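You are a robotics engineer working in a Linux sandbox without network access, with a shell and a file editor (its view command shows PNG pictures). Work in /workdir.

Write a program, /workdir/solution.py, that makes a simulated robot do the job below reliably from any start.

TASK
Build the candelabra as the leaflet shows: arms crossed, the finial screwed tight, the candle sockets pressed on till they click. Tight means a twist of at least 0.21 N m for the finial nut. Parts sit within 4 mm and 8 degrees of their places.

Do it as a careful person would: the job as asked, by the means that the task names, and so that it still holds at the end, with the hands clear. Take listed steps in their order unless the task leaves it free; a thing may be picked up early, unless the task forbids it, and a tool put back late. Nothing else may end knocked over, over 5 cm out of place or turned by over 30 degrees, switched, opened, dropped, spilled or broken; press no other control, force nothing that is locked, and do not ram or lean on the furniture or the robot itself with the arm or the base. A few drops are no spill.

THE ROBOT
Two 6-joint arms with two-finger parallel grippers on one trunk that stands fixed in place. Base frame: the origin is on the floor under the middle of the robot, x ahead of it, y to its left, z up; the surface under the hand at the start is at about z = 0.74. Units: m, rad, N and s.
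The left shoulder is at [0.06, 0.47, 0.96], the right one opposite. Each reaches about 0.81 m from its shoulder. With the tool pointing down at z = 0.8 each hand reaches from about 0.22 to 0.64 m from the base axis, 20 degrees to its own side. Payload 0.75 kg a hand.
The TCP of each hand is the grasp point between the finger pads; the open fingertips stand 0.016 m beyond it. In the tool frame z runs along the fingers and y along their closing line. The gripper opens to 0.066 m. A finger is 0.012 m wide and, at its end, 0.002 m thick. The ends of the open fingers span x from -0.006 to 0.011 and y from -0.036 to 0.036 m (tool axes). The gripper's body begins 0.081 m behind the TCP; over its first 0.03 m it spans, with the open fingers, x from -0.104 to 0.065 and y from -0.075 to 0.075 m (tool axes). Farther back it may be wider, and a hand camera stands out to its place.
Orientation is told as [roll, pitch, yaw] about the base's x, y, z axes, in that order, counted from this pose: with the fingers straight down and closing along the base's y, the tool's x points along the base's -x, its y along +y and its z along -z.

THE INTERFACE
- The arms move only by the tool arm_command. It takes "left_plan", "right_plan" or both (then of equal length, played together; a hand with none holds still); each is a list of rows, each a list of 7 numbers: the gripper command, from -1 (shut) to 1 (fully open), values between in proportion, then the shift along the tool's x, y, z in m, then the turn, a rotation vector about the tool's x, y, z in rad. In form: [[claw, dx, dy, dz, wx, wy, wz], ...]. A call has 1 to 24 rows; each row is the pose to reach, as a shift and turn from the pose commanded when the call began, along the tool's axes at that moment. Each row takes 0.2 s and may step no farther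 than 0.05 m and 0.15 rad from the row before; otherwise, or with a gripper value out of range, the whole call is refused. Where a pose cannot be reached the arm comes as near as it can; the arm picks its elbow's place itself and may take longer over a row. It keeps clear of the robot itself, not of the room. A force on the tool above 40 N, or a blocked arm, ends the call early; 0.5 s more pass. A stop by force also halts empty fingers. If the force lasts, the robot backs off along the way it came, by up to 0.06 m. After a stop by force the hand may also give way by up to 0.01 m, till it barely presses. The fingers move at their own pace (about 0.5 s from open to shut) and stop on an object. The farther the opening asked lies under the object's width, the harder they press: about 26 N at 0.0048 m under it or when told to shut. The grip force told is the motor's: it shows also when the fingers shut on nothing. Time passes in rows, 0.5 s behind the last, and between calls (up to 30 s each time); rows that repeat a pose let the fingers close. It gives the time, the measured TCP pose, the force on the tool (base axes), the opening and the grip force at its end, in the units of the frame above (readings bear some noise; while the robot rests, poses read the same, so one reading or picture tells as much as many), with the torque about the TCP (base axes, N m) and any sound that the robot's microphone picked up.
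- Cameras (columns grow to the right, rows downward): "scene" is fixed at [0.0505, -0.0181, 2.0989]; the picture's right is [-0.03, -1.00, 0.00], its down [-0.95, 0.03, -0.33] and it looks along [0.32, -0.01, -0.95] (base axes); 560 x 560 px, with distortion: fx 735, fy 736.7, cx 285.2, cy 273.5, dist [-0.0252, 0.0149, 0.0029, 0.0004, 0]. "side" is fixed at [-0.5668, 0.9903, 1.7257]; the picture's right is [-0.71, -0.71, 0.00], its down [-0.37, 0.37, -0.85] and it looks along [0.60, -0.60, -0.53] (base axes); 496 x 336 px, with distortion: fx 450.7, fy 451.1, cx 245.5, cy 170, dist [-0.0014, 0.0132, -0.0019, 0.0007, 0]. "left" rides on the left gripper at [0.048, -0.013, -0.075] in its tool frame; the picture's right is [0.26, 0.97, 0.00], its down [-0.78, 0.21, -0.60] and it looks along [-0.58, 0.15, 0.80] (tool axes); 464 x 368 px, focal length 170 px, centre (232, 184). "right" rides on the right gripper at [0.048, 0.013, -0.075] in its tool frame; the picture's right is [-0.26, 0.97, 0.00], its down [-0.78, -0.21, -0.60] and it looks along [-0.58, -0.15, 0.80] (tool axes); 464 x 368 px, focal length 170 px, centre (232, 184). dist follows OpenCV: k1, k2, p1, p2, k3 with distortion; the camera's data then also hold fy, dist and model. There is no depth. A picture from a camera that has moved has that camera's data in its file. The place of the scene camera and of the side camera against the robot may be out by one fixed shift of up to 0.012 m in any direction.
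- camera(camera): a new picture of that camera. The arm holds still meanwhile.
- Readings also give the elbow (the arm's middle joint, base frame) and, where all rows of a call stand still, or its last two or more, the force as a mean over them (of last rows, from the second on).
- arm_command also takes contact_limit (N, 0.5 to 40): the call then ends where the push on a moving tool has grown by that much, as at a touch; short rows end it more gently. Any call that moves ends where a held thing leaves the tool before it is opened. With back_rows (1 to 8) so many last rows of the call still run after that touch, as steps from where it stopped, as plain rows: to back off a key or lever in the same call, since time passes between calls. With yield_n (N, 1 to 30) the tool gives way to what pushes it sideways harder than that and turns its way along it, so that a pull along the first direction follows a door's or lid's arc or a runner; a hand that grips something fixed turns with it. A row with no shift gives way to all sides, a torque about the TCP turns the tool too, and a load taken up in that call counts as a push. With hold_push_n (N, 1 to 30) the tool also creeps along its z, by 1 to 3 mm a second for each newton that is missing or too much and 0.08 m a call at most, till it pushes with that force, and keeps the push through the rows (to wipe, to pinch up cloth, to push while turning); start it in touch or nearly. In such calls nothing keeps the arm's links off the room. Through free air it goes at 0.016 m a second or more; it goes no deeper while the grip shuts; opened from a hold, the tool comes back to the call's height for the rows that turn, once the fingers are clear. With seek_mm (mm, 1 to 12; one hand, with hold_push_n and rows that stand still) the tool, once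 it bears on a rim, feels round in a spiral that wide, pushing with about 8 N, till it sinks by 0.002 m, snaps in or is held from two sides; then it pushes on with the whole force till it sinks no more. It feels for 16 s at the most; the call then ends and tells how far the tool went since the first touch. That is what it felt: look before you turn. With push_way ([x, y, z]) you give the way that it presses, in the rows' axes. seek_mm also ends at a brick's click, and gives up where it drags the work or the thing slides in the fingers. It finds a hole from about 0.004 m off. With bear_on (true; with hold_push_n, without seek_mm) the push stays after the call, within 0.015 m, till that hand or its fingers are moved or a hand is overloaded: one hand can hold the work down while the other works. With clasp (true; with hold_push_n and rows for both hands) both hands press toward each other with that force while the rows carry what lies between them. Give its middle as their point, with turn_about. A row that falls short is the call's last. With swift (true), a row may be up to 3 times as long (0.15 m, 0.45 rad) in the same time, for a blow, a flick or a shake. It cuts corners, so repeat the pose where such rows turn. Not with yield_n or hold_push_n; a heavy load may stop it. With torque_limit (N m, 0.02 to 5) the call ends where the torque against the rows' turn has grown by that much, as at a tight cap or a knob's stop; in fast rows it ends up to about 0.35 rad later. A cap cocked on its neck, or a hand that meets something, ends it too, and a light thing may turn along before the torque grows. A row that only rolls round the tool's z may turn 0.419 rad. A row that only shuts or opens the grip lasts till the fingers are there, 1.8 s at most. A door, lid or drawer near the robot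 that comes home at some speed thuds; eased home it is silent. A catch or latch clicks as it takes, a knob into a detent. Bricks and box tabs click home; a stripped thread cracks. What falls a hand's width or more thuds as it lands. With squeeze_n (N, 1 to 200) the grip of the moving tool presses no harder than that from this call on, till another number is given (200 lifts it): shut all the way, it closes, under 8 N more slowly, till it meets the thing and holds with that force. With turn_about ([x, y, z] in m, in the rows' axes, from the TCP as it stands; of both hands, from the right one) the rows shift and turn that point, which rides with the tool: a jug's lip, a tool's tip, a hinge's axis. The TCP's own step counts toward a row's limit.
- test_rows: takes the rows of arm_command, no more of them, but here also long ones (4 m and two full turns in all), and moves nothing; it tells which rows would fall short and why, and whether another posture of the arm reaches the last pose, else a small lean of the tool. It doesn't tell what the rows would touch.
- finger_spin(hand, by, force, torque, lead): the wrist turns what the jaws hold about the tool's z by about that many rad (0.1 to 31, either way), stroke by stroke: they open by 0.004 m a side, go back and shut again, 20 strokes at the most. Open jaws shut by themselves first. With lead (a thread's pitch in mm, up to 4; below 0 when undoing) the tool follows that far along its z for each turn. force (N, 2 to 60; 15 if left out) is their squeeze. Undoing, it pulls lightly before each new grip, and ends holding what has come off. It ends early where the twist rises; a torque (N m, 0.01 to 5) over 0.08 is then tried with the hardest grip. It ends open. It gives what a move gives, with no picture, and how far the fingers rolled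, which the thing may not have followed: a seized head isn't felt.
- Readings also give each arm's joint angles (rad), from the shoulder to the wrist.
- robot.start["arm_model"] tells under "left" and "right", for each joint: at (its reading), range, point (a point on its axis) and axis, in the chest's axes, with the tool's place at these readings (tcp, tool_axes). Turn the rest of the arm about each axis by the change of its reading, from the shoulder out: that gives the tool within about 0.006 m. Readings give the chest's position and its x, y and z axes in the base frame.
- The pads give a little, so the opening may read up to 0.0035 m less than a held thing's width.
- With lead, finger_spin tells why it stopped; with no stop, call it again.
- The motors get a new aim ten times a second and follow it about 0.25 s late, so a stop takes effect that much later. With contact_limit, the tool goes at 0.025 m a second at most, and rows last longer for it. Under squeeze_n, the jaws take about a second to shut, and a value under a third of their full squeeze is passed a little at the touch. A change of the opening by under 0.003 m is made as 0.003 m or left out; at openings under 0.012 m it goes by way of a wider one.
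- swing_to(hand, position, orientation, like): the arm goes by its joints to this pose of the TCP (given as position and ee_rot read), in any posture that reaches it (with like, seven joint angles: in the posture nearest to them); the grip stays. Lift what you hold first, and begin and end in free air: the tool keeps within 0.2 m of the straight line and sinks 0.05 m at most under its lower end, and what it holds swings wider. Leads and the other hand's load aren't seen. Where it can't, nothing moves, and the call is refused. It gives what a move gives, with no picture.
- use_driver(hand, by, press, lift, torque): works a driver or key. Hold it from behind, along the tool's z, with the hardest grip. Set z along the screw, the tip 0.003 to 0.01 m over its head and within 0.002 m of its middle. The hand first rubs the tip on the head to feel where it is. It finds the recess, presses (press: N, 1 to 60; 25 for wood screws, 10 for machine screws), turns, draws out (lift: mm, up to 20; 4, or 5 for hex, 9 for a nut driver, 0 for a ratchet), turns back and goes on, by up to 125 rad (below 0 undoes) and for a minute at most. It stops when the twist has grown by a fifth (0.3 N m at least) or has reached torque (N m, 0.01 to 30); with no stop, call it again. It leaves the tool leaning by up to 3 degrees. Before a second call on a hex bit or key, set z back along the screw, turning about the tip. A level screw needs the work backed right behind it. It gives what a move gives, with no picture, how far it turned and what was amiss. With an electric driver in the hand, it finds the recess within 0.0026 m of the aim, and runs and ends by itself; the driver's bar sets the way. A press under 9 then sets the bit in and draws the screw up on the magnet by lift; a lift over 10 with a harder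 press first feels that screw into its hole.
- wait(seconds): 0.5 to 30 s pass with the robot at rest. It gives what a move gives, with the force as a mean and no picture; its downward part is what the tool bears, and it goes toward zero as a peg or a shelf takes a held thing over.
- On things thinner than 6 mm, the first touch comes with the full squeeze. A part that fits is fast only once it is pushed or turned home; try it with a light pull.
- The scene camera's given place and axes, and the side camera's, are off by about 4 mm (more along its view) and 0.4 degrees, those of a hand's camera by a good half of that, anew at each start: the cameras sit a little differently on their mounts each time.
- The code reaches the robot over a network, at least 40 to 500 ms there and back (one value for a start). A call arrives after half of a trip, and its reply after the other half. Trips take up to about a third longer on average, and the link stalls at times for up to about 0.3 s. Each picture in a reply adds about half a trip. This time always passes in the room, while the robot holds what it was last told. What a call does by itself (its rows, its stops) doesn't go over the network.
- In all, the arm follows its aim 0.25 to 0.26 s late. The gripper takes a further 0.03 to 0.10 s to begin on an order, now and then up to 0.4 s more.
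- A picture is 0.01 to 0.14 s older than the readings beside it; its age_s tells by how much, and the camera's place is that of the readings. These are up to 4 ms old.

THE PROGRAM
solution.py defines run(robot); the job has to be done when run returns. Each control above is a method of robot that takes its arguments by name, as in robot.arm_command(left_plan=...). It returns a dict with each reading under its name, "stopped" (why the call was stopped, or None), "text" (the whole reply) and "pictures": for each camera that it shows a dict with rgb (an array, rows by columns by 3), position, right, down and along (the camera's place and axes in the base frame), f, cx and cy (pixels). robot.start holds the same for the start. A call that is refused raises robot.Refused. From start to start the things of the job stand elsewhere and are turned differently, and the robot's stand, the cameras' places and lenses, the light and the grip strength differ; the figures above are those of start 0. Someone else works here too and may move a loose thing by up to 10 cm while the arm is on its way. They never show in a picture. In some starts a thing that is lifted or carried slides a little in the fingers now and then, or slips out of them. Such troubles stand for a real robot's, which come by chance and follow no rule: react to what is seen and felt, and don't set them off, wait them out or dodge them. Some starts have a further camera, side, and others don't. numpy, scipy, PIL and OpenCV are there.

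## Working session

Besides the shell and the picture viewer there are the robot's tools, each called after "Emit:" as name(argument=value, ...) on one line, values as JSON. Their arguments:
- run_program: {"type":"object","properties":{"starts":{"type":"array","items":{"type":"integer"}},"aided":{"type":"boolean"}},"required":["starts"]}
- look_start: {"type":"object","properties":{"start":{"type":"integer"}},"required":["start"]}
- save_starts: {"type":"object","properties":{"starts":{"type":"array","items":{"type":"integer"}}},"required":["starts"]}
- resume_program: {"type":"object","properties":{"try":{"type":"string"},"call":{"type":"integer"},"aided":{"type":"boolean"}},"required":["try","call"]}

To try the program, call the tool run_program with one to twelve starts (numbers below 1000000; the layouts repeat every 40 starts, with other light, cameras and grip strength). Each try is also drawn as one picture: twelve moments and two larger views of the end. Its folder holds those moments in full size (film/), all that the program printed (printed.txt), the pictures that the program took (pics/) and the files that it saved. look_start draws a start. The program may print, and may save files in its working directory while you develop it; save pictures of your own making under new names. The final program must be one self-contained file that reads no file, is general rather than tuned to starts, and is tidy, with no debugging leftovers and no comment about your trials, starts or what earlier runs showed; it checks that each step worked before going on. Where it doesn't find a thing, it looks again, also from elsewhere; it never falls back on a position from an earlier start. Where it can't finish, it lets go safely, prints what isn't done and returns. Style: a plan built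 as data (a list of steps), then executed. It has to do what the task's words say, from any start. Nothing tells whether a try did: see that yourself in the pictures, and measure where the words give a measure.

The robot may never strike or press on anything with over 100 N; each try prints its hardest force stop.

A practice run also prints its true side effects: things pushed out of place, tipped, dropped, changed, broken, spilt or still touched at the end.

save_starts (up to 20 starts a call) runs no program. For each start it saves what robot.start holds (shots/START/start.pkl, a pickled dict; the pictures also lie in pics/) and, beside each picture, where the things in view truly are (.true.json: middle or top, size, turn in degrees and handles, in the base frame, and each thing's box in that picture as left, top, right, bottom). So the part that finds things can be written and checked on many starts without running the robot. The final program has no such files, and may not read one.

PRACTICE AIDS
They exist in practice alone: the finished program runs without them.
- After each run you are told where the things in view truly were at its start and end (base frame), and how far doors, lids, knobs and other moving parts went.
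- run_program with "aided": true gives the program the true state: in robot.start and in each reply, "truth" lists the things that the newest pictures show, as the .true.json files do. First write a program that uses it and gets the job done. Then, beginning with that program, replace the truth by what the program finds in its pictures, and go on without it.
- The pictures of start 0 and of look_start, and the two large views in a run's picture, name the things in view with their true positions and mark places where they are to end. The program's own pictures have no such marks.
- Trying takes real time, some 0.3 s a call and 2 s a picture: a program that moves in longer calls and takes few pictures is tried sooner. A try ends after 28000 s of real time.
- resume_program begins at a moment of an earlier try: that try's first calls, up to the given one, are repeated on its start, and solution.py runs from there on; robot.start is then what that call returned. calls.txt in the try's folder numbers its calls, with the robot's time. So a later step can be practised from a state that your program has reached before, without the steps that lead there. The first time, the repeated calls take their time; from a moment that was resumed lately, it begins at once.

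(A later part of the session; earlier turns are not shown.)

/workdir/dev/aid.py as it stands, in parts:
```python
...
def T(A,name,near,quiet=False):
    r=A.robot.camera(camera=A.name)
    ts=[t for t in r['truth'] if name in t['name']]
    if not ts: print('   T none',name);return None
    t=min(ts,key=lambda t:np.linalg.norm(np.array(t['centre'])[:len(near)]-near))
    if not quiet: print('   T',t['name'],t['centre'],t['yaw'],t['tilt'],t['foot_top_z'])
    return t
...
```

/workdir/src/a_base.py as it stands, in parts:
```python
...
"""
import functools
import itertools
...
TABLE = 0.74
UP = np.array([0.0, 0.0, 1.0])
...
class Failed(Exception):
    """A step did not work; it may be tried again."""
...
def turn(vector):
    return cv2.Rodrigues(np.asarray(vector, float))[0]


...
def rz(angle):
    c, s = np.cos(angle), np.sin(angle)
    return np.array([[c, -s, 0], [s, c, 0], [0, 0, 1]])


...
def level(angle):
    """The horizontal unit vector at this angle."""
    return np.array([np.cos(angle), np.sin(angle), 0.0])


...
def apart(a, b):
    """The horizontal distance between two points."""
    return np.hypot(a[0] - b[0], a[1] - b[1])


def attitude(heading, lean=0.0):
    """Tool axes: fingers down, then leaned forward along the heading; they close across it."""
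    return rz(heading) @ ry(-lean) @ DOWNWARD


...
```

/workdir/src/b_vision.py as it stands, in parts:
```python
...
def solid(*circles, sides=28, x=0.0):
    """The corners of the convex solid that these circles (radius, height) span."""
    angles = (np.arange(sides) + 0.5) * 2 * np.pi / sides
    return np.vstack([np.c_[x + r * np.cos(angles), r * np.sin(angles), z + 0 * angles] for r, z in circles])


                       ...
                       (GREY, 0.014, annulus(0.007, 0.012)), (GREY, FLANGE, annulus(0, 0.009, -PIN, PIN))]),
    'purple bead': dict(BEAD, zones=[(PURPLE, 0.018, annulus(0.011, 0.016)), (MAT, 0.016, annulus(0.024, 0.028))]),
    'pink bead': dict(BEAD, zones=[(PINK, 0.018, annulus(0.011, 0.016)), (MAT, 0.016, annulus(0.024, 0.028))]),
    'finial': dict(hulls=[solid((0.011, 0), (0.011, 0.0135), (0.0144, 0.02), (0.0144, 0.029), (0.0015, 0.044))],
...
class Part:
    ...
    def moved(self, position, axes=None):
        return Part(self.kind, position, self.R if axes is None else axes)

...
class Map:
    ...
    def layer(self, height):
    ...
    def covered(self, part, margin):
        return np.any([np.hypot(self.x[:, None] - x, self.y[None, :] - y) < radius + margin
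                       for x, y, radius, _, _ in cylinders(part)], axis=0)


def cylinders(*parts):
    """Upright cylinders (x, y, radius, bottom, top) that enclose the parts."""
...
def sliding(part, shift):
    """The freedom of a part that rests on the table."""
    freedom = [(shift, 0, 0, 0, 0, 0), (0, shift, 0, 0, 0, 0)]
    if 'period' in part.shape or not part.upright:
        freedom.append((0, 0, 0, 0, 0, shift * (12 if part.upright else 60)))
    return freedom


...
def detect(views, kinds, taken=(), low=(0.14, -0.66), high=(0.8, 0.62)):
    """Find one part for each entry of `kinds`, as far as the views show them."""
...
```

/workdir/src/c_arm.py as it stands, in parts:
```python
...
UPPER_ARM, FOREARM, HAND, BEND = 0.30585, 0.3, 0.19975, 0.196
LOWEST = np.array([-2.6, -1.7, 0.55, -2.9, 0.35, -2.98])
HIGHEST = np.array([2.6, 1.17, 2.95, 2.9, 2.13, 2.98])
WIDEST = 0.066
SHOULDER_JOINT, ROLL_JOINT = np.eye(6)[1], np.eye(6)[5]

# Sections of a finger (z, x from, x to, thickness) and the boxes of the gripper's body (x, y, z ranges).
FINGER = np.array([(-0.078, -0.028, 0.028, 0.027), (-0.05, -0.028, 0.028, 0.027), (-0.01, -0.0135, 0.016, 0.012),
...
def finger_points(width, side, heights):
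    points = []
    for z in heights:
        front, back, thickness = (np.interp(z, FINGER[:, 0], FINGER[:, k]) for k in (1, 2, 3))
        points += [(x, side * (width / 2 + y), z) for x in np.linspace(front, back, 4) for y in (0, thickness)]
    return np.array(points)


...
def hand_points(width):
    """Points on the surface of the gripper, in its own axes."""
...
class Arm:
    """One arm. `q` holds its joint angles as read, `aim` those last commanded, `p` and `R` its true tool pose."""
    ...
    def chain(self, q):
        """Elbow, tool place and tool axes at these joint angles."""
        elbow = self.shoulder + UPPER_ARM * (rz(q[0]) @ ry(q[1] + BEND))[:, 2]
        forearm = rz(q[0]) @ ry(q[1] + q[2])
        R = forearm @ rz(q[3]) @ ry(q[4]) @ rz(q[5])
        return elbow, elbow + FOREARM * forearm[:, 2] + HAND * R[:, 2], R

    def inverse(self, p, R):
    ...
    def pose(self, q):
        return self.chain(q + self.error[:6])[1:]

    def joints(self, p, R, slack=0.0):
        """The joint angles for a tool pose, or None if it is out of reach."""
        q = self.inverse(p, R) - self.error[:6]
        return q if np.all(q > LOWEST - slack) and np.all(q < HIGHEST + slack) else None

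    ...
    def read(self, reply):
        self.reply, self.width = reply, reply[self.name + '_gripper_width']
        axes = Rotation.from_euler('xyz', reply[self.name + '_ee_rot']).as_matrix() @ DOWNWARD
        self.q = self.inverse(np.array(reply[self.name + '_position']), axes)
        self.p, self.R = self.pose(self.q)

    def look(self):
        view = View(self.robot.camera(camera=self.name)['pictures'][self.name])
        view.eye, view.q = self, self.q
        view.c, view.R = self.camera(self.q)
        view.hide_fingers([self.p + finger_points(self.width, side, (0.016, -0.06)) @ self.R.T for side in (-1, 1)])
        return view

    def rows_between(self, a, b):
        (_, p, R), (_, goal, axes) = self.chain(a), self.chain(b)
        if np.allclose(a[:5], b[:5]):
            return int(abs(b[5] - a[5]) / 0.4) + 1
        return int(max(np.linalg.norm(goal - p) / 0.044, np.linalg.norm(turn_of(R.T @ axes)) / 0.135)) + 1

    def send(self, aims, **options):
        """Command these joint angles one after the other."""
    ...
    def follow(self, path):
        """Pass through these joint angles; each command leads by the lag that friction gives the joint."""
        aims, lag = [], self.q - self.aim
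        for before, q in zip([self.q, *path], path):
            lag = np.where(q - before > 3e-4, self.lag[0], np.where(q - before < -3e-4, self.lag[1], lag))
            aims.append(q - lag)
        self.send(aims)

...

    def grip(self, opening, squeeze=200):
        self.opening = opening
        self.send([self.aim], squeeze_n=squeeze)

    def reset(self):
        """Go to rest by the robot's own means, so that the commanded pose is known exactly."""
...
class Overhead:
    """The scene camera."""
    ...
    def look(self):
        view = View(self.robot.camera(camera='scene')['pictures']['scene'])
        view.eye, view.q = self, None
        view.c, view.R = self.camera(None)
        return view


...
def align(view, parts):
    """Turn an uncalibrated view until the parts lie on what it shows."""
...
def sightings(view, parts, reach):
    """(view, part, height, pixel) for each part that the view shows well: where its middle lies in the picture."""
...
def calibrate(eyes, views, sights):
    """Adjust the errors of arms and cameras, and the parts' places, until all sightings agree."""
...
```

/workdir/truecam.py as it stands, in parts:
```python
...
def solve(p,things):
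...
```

View /workdir/v/m.png

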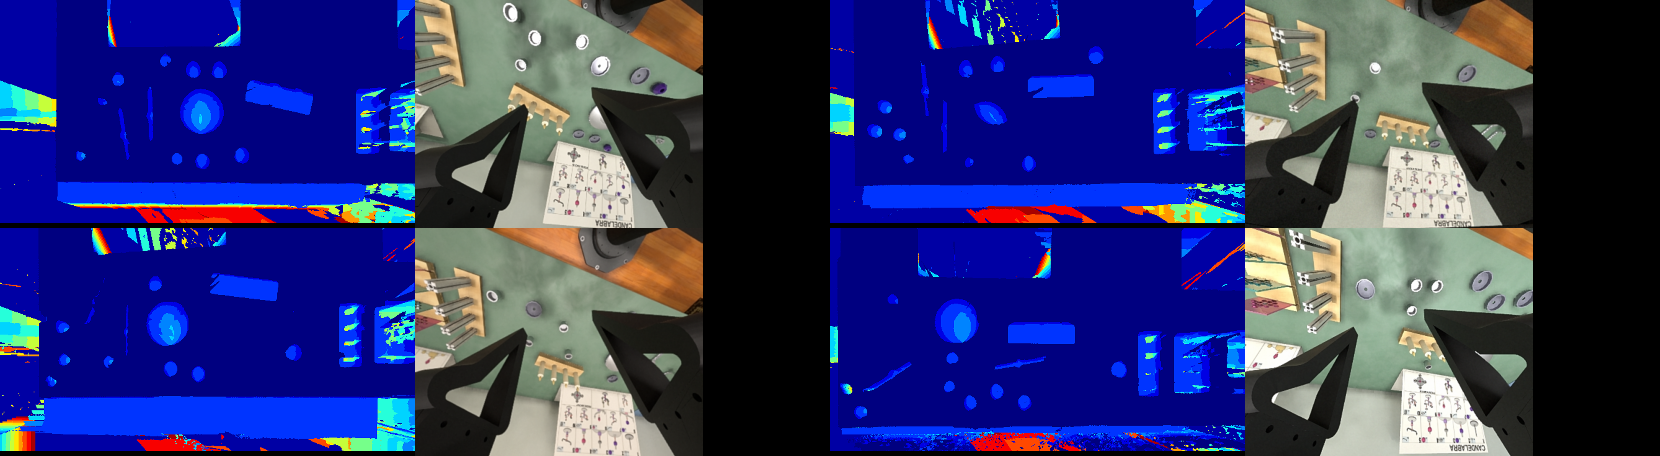

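```bash
cd /workdir; python - <<'E'
s=open('src/c_arm.py').read()
s=s.replace('''    def grip(self, opening, squeeze=200):''','''    def holding(self, q=None):
        """The part in the hand, where it is at these joint angles."""
        p, R = self.pose(self.q if q is None else q)
        return self.held.moved(p + R @ self.held.p, R @ self.held.R)

    def hold(self, part):
        self.held = part.moved(self.R.T @ (part.p - self.p), self.R.T @ part.R)

    def lowered(self, q, offset, z):
        """These joint angles with the shoulder turned so that the tool's point `offset` is at the height z."""
        for _ in range(3):
            p, R = self.pose(q)
            point = p + R @ offset
            q = q + SHOULDER_JOINT * (point[2] - z) / ((point - self.shoulder) @ level(q[0]))
        return q

    def poise(self, p, R, offset, height, tolerance):
        """Come to rest `height` above a tool pose, so that the shoulder alone will bring the tool's point `offset`
        down on its place. Dying swings leave each joint in the middle of its friction; the wrist does the rest."""
        goal, target = self.joints(p, R, 0.1), p + R @ offset
        if goal is None:
            raise Failed(f'the {self.name} arm does not reach the place')
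        self.follow([self.lowered(goal, offset, target[2] + height + 0.004)])
        middle = self.lag.mean(axis=0)
        aim = self.lowered(goal, offset, target[2] + height) - np.r_[0, self.lag[0, 1], middle[2:]]
        self.send([aim + SWING * size for size in DYING])

        def landing(q):
            place, axes = self.pose(self.lowered(q, offset, target[2]))
            return (place + axes @ offset)[:2]

        for tries in range(8):
            miss = target[:2] - landing(self.q)
            if np.linalg.norm(miss) < tolerance * (1 + 0.1 * tries):
                break
            slope = np.array([landing(self.q + 0.001 * joint) - landing(self.q) for joint in np.eye(6)[3:5]]).T / 0.001
            middle[3:5] += (self.q - self.aim - middle)[3:5] / (tries + 2)
            aim[3:5] = self.q[3:5] + np.linalg.solve(slope.T @ slope + 0.0004 * np.eye(2), slope.T @ miss) - middle[3:5]
            self.send([aim + SWING * [0, 0, 0, 1, 1, 0] * size for size in DYING])

    def sink(self, offset, z):
        """Lower the tool's point `offset` to the height z by the shoulder alone; gives the height it came to."""
        left = self.lowered(self.q, offset, z)[1] - self.lag[0, 1] - self.aim[1]
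        count = int(abs(left) / 0.006) + 1
        self.send([self.aim + SHOULDER_JOINT * left * (k + 1) / count for k in range(count)])
        return (self.p + self.R @ offset)[2]

    def grip(self, opening, squeeze=200):''')
s=s.replace('''SHOULDER_JOINT, ROLL_JOINT = np.eye(6)[1], np.eye(6)[5]
''','''SHOULDER_JOINT, ROLL_JOINT = np.eye(6)[1], np.eye(6)[5]
SWING, DYING = np.array([0.008, 0, 0.016, 0.012, 0.012, 0.008]), (1, -0.75, 0.58, -0.42, 0.3, -0.15, 0)
''')
open('src/c_arm.py','w').write(s)
E
cat > src/d_bench.py <<'E'


# ---------------------------------------------------------------- the table and the ways over it

KIT = ['rack', 'arm', 'arm', 'purple bead', 'purple bead', 'pink bead', 'finial', 'spacer'] + ['ring', 'socket'] * 4
AREA = (0.12, -0.72), (0.84, 0.62)
HEADINGS = np.radians(np.arange(-180, 180, 10))
LOOK = 0.05  # how far above its goal the hand stops for a picture

# Poses for the left hand (x, y, z, heading, direction and amount of a tilt); the right hand mirrors them.
SURVEY = [(0.36, 0.27, 1.0, -0.6, 0, 0), (0.40, 0.34, 0.97, -2.3, 0, 0), (0.44, 0.2, 0.97, -2.2, -0.6, 0.35),
          (0.34, 0.30, 0.97, -1.6, 1.2, 0.4), (0.36, 0.02, 0.97, -1.1, 0, 0), (0.27, 0.2, 0.97, -0.5, 2.6, 0.3),
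          (0.54, 0.22, 0.97, -0.4, 0, 0), (0.33, 0.12, 0.97, 0.2, 2.4, 0.35), (0.42, 0.15, 0.97, 1.0, 0, 0),
          (0.36, 0.22, 0.97, 0.9, -2.1, 0.4)]

Move = collections.namedtuple('Move', 'cost arm part pick goal')


def likenesses(part):
    """The poses in which the part looks as it does now."""
    if not part.upright:
        turns = (0, np.pi)
    else:
        turns = np.arange(0, 6.2, part.shape['period']) if 'period' in part.shape else HEADINGS
    return [part.moved(part.p, part.R @ rz(angle)) for angle in turns]


def holds(part, leans):
    """The ways to take hold of a part, as (cost, the part in the tool's frame)."""
    _, height, reach = part.shape['grip']
    for lean in leans:
        for twist in (-0.5, -0.25, 0, 0.25, 0.5) if part.kind == 'arm' and part.upright else (0,):
            R = attitude(twist, lean)
            p = height * UP - reach * R[:, 2]
            if part.upright:
                p[2] = max(p[2], 0.002 - (finger_points(0, 1, [0.016]) @ R[2]).min())
            else:
                p[0] += np.sign(R[0, 2]) * -0.001
            yield 1.5 * lean ** 2 * part.upright + 0.3 * (part.kind == 'arm' and abs(twist) < 0.4), \
                part.moved(-R.T @ p, R.T)


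def tool_pose(part, held):
    """The tool pose that has the held part where `part` is."""
    R = part.R @ held.R.T
    return part.p - R @ held.p, R


def opening_for(part):
    return min(part.shape['grip'][0] + 0.016, WIDEST)


def strain(q):
    """How near the joints are to their ends."""
    return (np.maximum(1 - np.minimum(q - LOWEST, HIGHEST - q) / 0.35, 0) ** 2).sum() + 0.15 * q[3] ** 2


def gaps(points, columns):
    """How far each point is from the nearest of these cylinders, taken as solid down to the table."""
    low, high = points.min(axis=0) - 0.05, points.max(axis=0) + 0.05
    x, y, radius, _, top = columns.T
    near = (x + radius > low[0]) & (x - radius < high[0]) & (y + radius > low[1]) & (y - radius < high[1])
    x, y, radius, _, top = columns[near & (top > low[2])].T[:, :, None]
    return outside(np.hypot(points[:, 0] - x, points[:, 1] - y) - radius, points[:, 2] - top).min(axis=0, initial=0.05)


def outside(beside, above):
    return np.where(np.minimum(beside, above) > 0, np.hypot(beside, above), np.maximum(beside, above))


class Bench:
    """What is known of the table: the loose parts, the candelabra so far and whatever else is in the way."""

    def __init__(self, robot):
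        self.robot, self.overhead = robot, Overhead(robot)
        self.arms = [Arm(robot, 'left'), Arm(robot, 'right')]
        self.loose, self.built, self.views = [], [], []
        self.clutter = [(np.zeros((1, 1)), TABLE + 0.19)]  # (map of the distance to it, its height)
        self.ground = self.chart = None

    @property
    def foot(self):
        return self.built[0]

    def placed(self, kind):
        return [part for part in self.built if part.kind == kind]

    def lying(self, kind):
        return [part for part in self.loose if part.kind == kind]

    def others(self, *parts):
        return [part for part in self.loose + self.built if part not in parts]

    def survey(self):
        """Find the parts from above, then calibrate the arms and their cameras on them."""
        self.park()
        scene = self.overhead.look()
        parts = detect([scene], ['foot'] + KIT)
        self.views = []
        for arm in self.arms:
            for x, y, z, heading, way, tilt in SURVEY:
                R = turn(tilt * level(way * arm.side - np.pi / 2)) @ attitude(heading * arm.side)
                self.travel(arm, arm.inverse(np.array([x, y * arm.side, z]), R), margin=0)
                self.views.append(arm.look())
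                align(self.views[-1], parts)
        for reach in (6, 3):
            sights = sightings(scene, parts, 2.5) + [s for view in self.views for s in sightings(view, parts, reach)]
            misses = calibrate([*self.arms, self.overhead], [scene, *self.views], sights)
        for arm in self.arms:
            arm.read(arm.reply)
            if sum(view.eye is arm and miss < 1 for (view, *_), miss in zip(sights, misses)) < 12:
                raise Failed(f'the {arm.name} camera saw too little to be calibrated')
        self.chart = Map(self.views, *AREA)
        self.scan()

    def scan(self):
        """Look at the whole table afresh."""
        self.park()
        scene = self.overhead.look()
        self.find_foot(scene)
        wanted = list(KIT)
        for part in self.built + [arm.held for arm in self.arms if arm.held]:
            if part.kind in wanted:
                wanted.remove(part.kind)
        found = detect([scene], wanted, self.built)
        for part in found:
            wanted.remove(part.kind)
        if wanted:
            found += detect(self.views, wanted, self.built + found)
        self.loose = found + self.find_candles(scene, found)
        self.map_clutter(scene)

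    def find_foot(self, scene):
        if self.built and fit(self.built, [scene], sliding(self.foot, 0.0001), 2) > 0.3:
            return
        found = detect([scene], ['foot']) or detect(self.views, ['foot'])
        if not found:
            raise Failed('the foot is not to be seen')
        self.built = self.built or found
        shift = found[0].p - self.foot.p
        for part in self.built:
            part.p = part.p + shift

    def find_candles(self, scene, parts):
        """The candles in the holes of the rack that have not been emptied."""
        racks, before = [part for part in parts if part.kind == 'rack'], self.lying('rack')
        if not racks:
            return []
        holes = CANDLE_HOLES
        if before:
            if racks[0].R[:, 0] @ before[0].R[:, 0] < 0:
                racks[0].R = racks[0].R @ rz(np.pi)
            holes = [x for x in holes if any(apart(c.p, before[0].at(x)) < 0.02 for c in self.lying('candle'))]
        return [Part('candle', racks[0].at(x, 0.006)) for x in holes]

    def map_clutter(self, scene):
        """What is neither mat nor a part counts as low along its edge and as tall farther in."""
        above = Map([scene], *AREA).layer(0.005)
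        mat = np.where(above[..., :BRIGHT].sum(axis=2) > 0.9, above[..., MAT], self.chart.layer(0.005)[..., MAT]) > 0.5
        mat = cv2.morphologyEx(np.uint8(mat), cv2.MORPH_OPEN, np.ones((7, 7))) > 0
        rows, columns = np.flatnonzero(mat.sum(axis=1) > 100), np.flatnonzero(mat.sum(axis=0) > 40)
        table = np.zeros(mat.shape, bool)
        table[rows[0]:, :columns[-1]] = True
        for part in self.loose + self.built:
            mat |= self.chart.covered(part, 0.012 + 0.4 * (cylinders(part)[:, 4].max() - TABLE) * (part.kind != 'foot'))

        def distance(free):
            return cv2.distanceTransform(np.uint8(free), cv2.DIST_L2, 5) * Map.CELL

        depth = distance(table & ~mat)
        self.clutter = [(distance(depth < 0.005) - 0.005, TABLE + 0.04), (distance(depth < 0.022), TABLE + 0.2)]
        self.ground = np.minimum(distance(table), self.clutter[0][0])

    @staticmethod
    def lookup(field, points):
        cells = np.rint((points[..., :2] - AREA[0]) / Map.CELL).astype(int)
        cells = np.clip(cells, 0, np.subtract(field.shape, 1))
        return field[cells[..., 0], cells[..., 1]]

    def clearance(self, arm, q, opening, columns, held=None):
        """The least gap between the arm, with what it holds, and everything else."""
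        elbow, p, R = arm.chain(q + arm.error[:6])
        hand = hand_points(round(opening, 3))
        points = p + hand @ R.T
        gap = (points[hand[:, 2] < -0.04, 2] - TABLE).min()
        if held is not None:
            points = np.vstack([points, p + (held.p + surface(held.kind) @ held.R.T) @ R.T])
        forearm = np.linspace(p - HAND * R[:, 2], elbow, 8)
        for cloud, radius in ((points, 0), (forearm, 0.04)):
            beam = outside(cloud[:, 0] - 0.185, cloud[:, 2] - 0.835)
            fields = [outside(self.lookup(field, cloud), cloud[:, 2] - top) for field, top in self.clutter]
            gap = min(gap, np.min([beam, gaps(cloud, columns), *fields]) - radius)
        return gap

    def travel(self, arm, goal, margin=0.02):
        """Take the arm to these joint angles, over whatever is in the way. The other arm goes to rest first."""
        if goal is None:
            raise Failed(f'the {arm.name} arm does not reach the place')
        if goal is not arm.rest:
            self.park(arm)
        columns, routes = cylinders(*self.others()), []
        opening = max(arm.opening, arm.width)
        ends = [(q, arm.pose(q)[0]) for q in (arm.q, goal)]
        for height in np.arange(min(p[2] for _, p in ends), 1.26, 0.03):
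            a, b = (q - SHOULDER_JOINT * min(max(height - p[2], 0) / apart(p, arm.shoulder), 0.9) for q, p in ends)
            gap = min(self.clearance(arm, q, opening, columns, arm.held)
                      for q in np.linspace(a, b, 2 * arm.rows_between(a, b) + 4))
            routes.append((gap, a, b))
            if gap >= margin:
                break
        gap, a, b = max(routes, key=lambda route: route[0])
        if gap < min(margin, 0.004):
            raise Failed(f'there is no free way for the {arm.name} arm')
        corners = [q for q, before in zip((a, b, goal), (arm.q, a, b)) if abs(q - before).max() > 0.001] or [goal]
        last = [arm.q, *corners][-2]
        arm.follow(corners[:-1] + [goal + (last - goal) * 0.3 / arm.rows_between(last, goal), goal])

    def park(self, *busy):
        for arm in self.arms:
            if arm not in busy and arm.aim is not arm.rest:
                self.travel(arm, arm.rest)
                arm.reset()

    def best_pose(self, arm, poses, opening, columns, rise, limit=np.inf):
        """Of these tool poses, the one with the most room and the least strain, as (cost, index)."""
        rated, best = [], (limit, None)
        for index, (p, R) in enumerate(poses):
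            q = arm.joints(p, R)
            above = None if q is None else arm.joints(p + rise * UP, R)
            if above is not None:
                rated.append((max(strain(q), strain(above)), index, q))
        for cost, index, q in sorted(rated, key=lambda entry: entry[0]):
            if cost >= best[0]:
                break
            gap = self.clearance(arm, q, opening, columns)
            if gap > 0.003 and cost + 3 * (1 - min(gap / 0.02, 1)) ** 2 < best[0]:
                best = cost + 3 * (1 - min(gap / 0.02, 1)) ** 2, index
        return best

    def plan(self, part, goals, rise, leans, extra=()):
        """The best Move that takes the part to one of the poses `goals` from `rise` above it, or None."""
        columns = np.vstack([cylinders(*self.others(part)), *extra])
        opening, best = opening_for(part), None
        for arm in self.arms:
            for cost, held in holds(part, leans):
                limit = best.cost if best else np.inf
                picks = [tool_pose(like, held) for like in likenesses(part)]
                taking, pick = self.best_pose(arm, picks, opening, columns, LOOK, limit - cost)
                if pick is None or not self.fits_round(part, picks[pick], opening):
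                    continue
                putting, goal = self.best_pose(arm, [tool_pose(goal, held) for goal in goals], opening - 0.006, columns,
                                               rise, limit - cost - taking)
                if goal is not None:
                    best = Move(cost + taking + putting, arm, part, picks[pick], goals[goal])
        return best

    @staticmethod
    def fits_round(part, pose, opening):
        """Whether the open hand at this pose keeps clear of the part that it is to take."""
        return gaps(pose[0] + hand_points(round(opening, 3)) @ pose[1].T, cylinders(part)).min() > 0.002

    def spots(self, part, axes, near, taken, count):
        """Free places on the mat for the part with one of these axes, the roomiest and best in reach first."""
        grid = np.array(list(itertools.product(np.arange(0.24, 0.66, 0.015), np.arange(-0.5, 0.55, 0.015), [TABLE])))
        columns, rated = np.vstack([cylinders(*self.others(part)), *taken]), []
        for R in axes:
            model = Part(part.kind, np.zeros(3), R)
            model.p = -np.r_[model.at(0, model.shape['grip'][1])[:2], 0 if model.upright else -model.shape['body'][0][1]]
            room = np.full(len(grid), 0.035)
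            for x, y, radius, _, _ in cylinders(model)[::1 + len(model.shape['body']) // 5]:
                points = grid + [x, y, 0]
                room = np.minimum(room, np.minimum(self.lookup(self.ground, points), gaps(points, columns)) - radius)
            reach = np.hypot(*(grid - near.shoulder).T[:2])
            costs = -60 * room + 20 * np.maximum(abs(reach - 0.42) - 0.08, 0) + np.hypot(*(grid - part.p).T[:2])
            rated += [(cost, model.moved(model.p + point)) for cost, point in zip(costs[room > 0.012], grid[room > 0.012])]
        chosen = []
        for _, spot in sorted(rated, key=lambda entry: entry[0]):
            if all(apart(spot.p, other.p) > 0.04 or np.any(spot.R != other.R) for other in chosen):
                chosen.append(spot)
                if len(chosen) == count:
                    break
        return chosen


@functools.cache
def surface(kind):
    """Points on the bottom and top edges of a part's body."""
    return np.vstack([solid((radius, 0), (radius, height), sides=6, x=x) for x, radius, height in KINDS[kind]['body']])
E
sed -i 's/^import functools/import collections\nimport functools/' src/a_base.py
```

```text
(no output)
```

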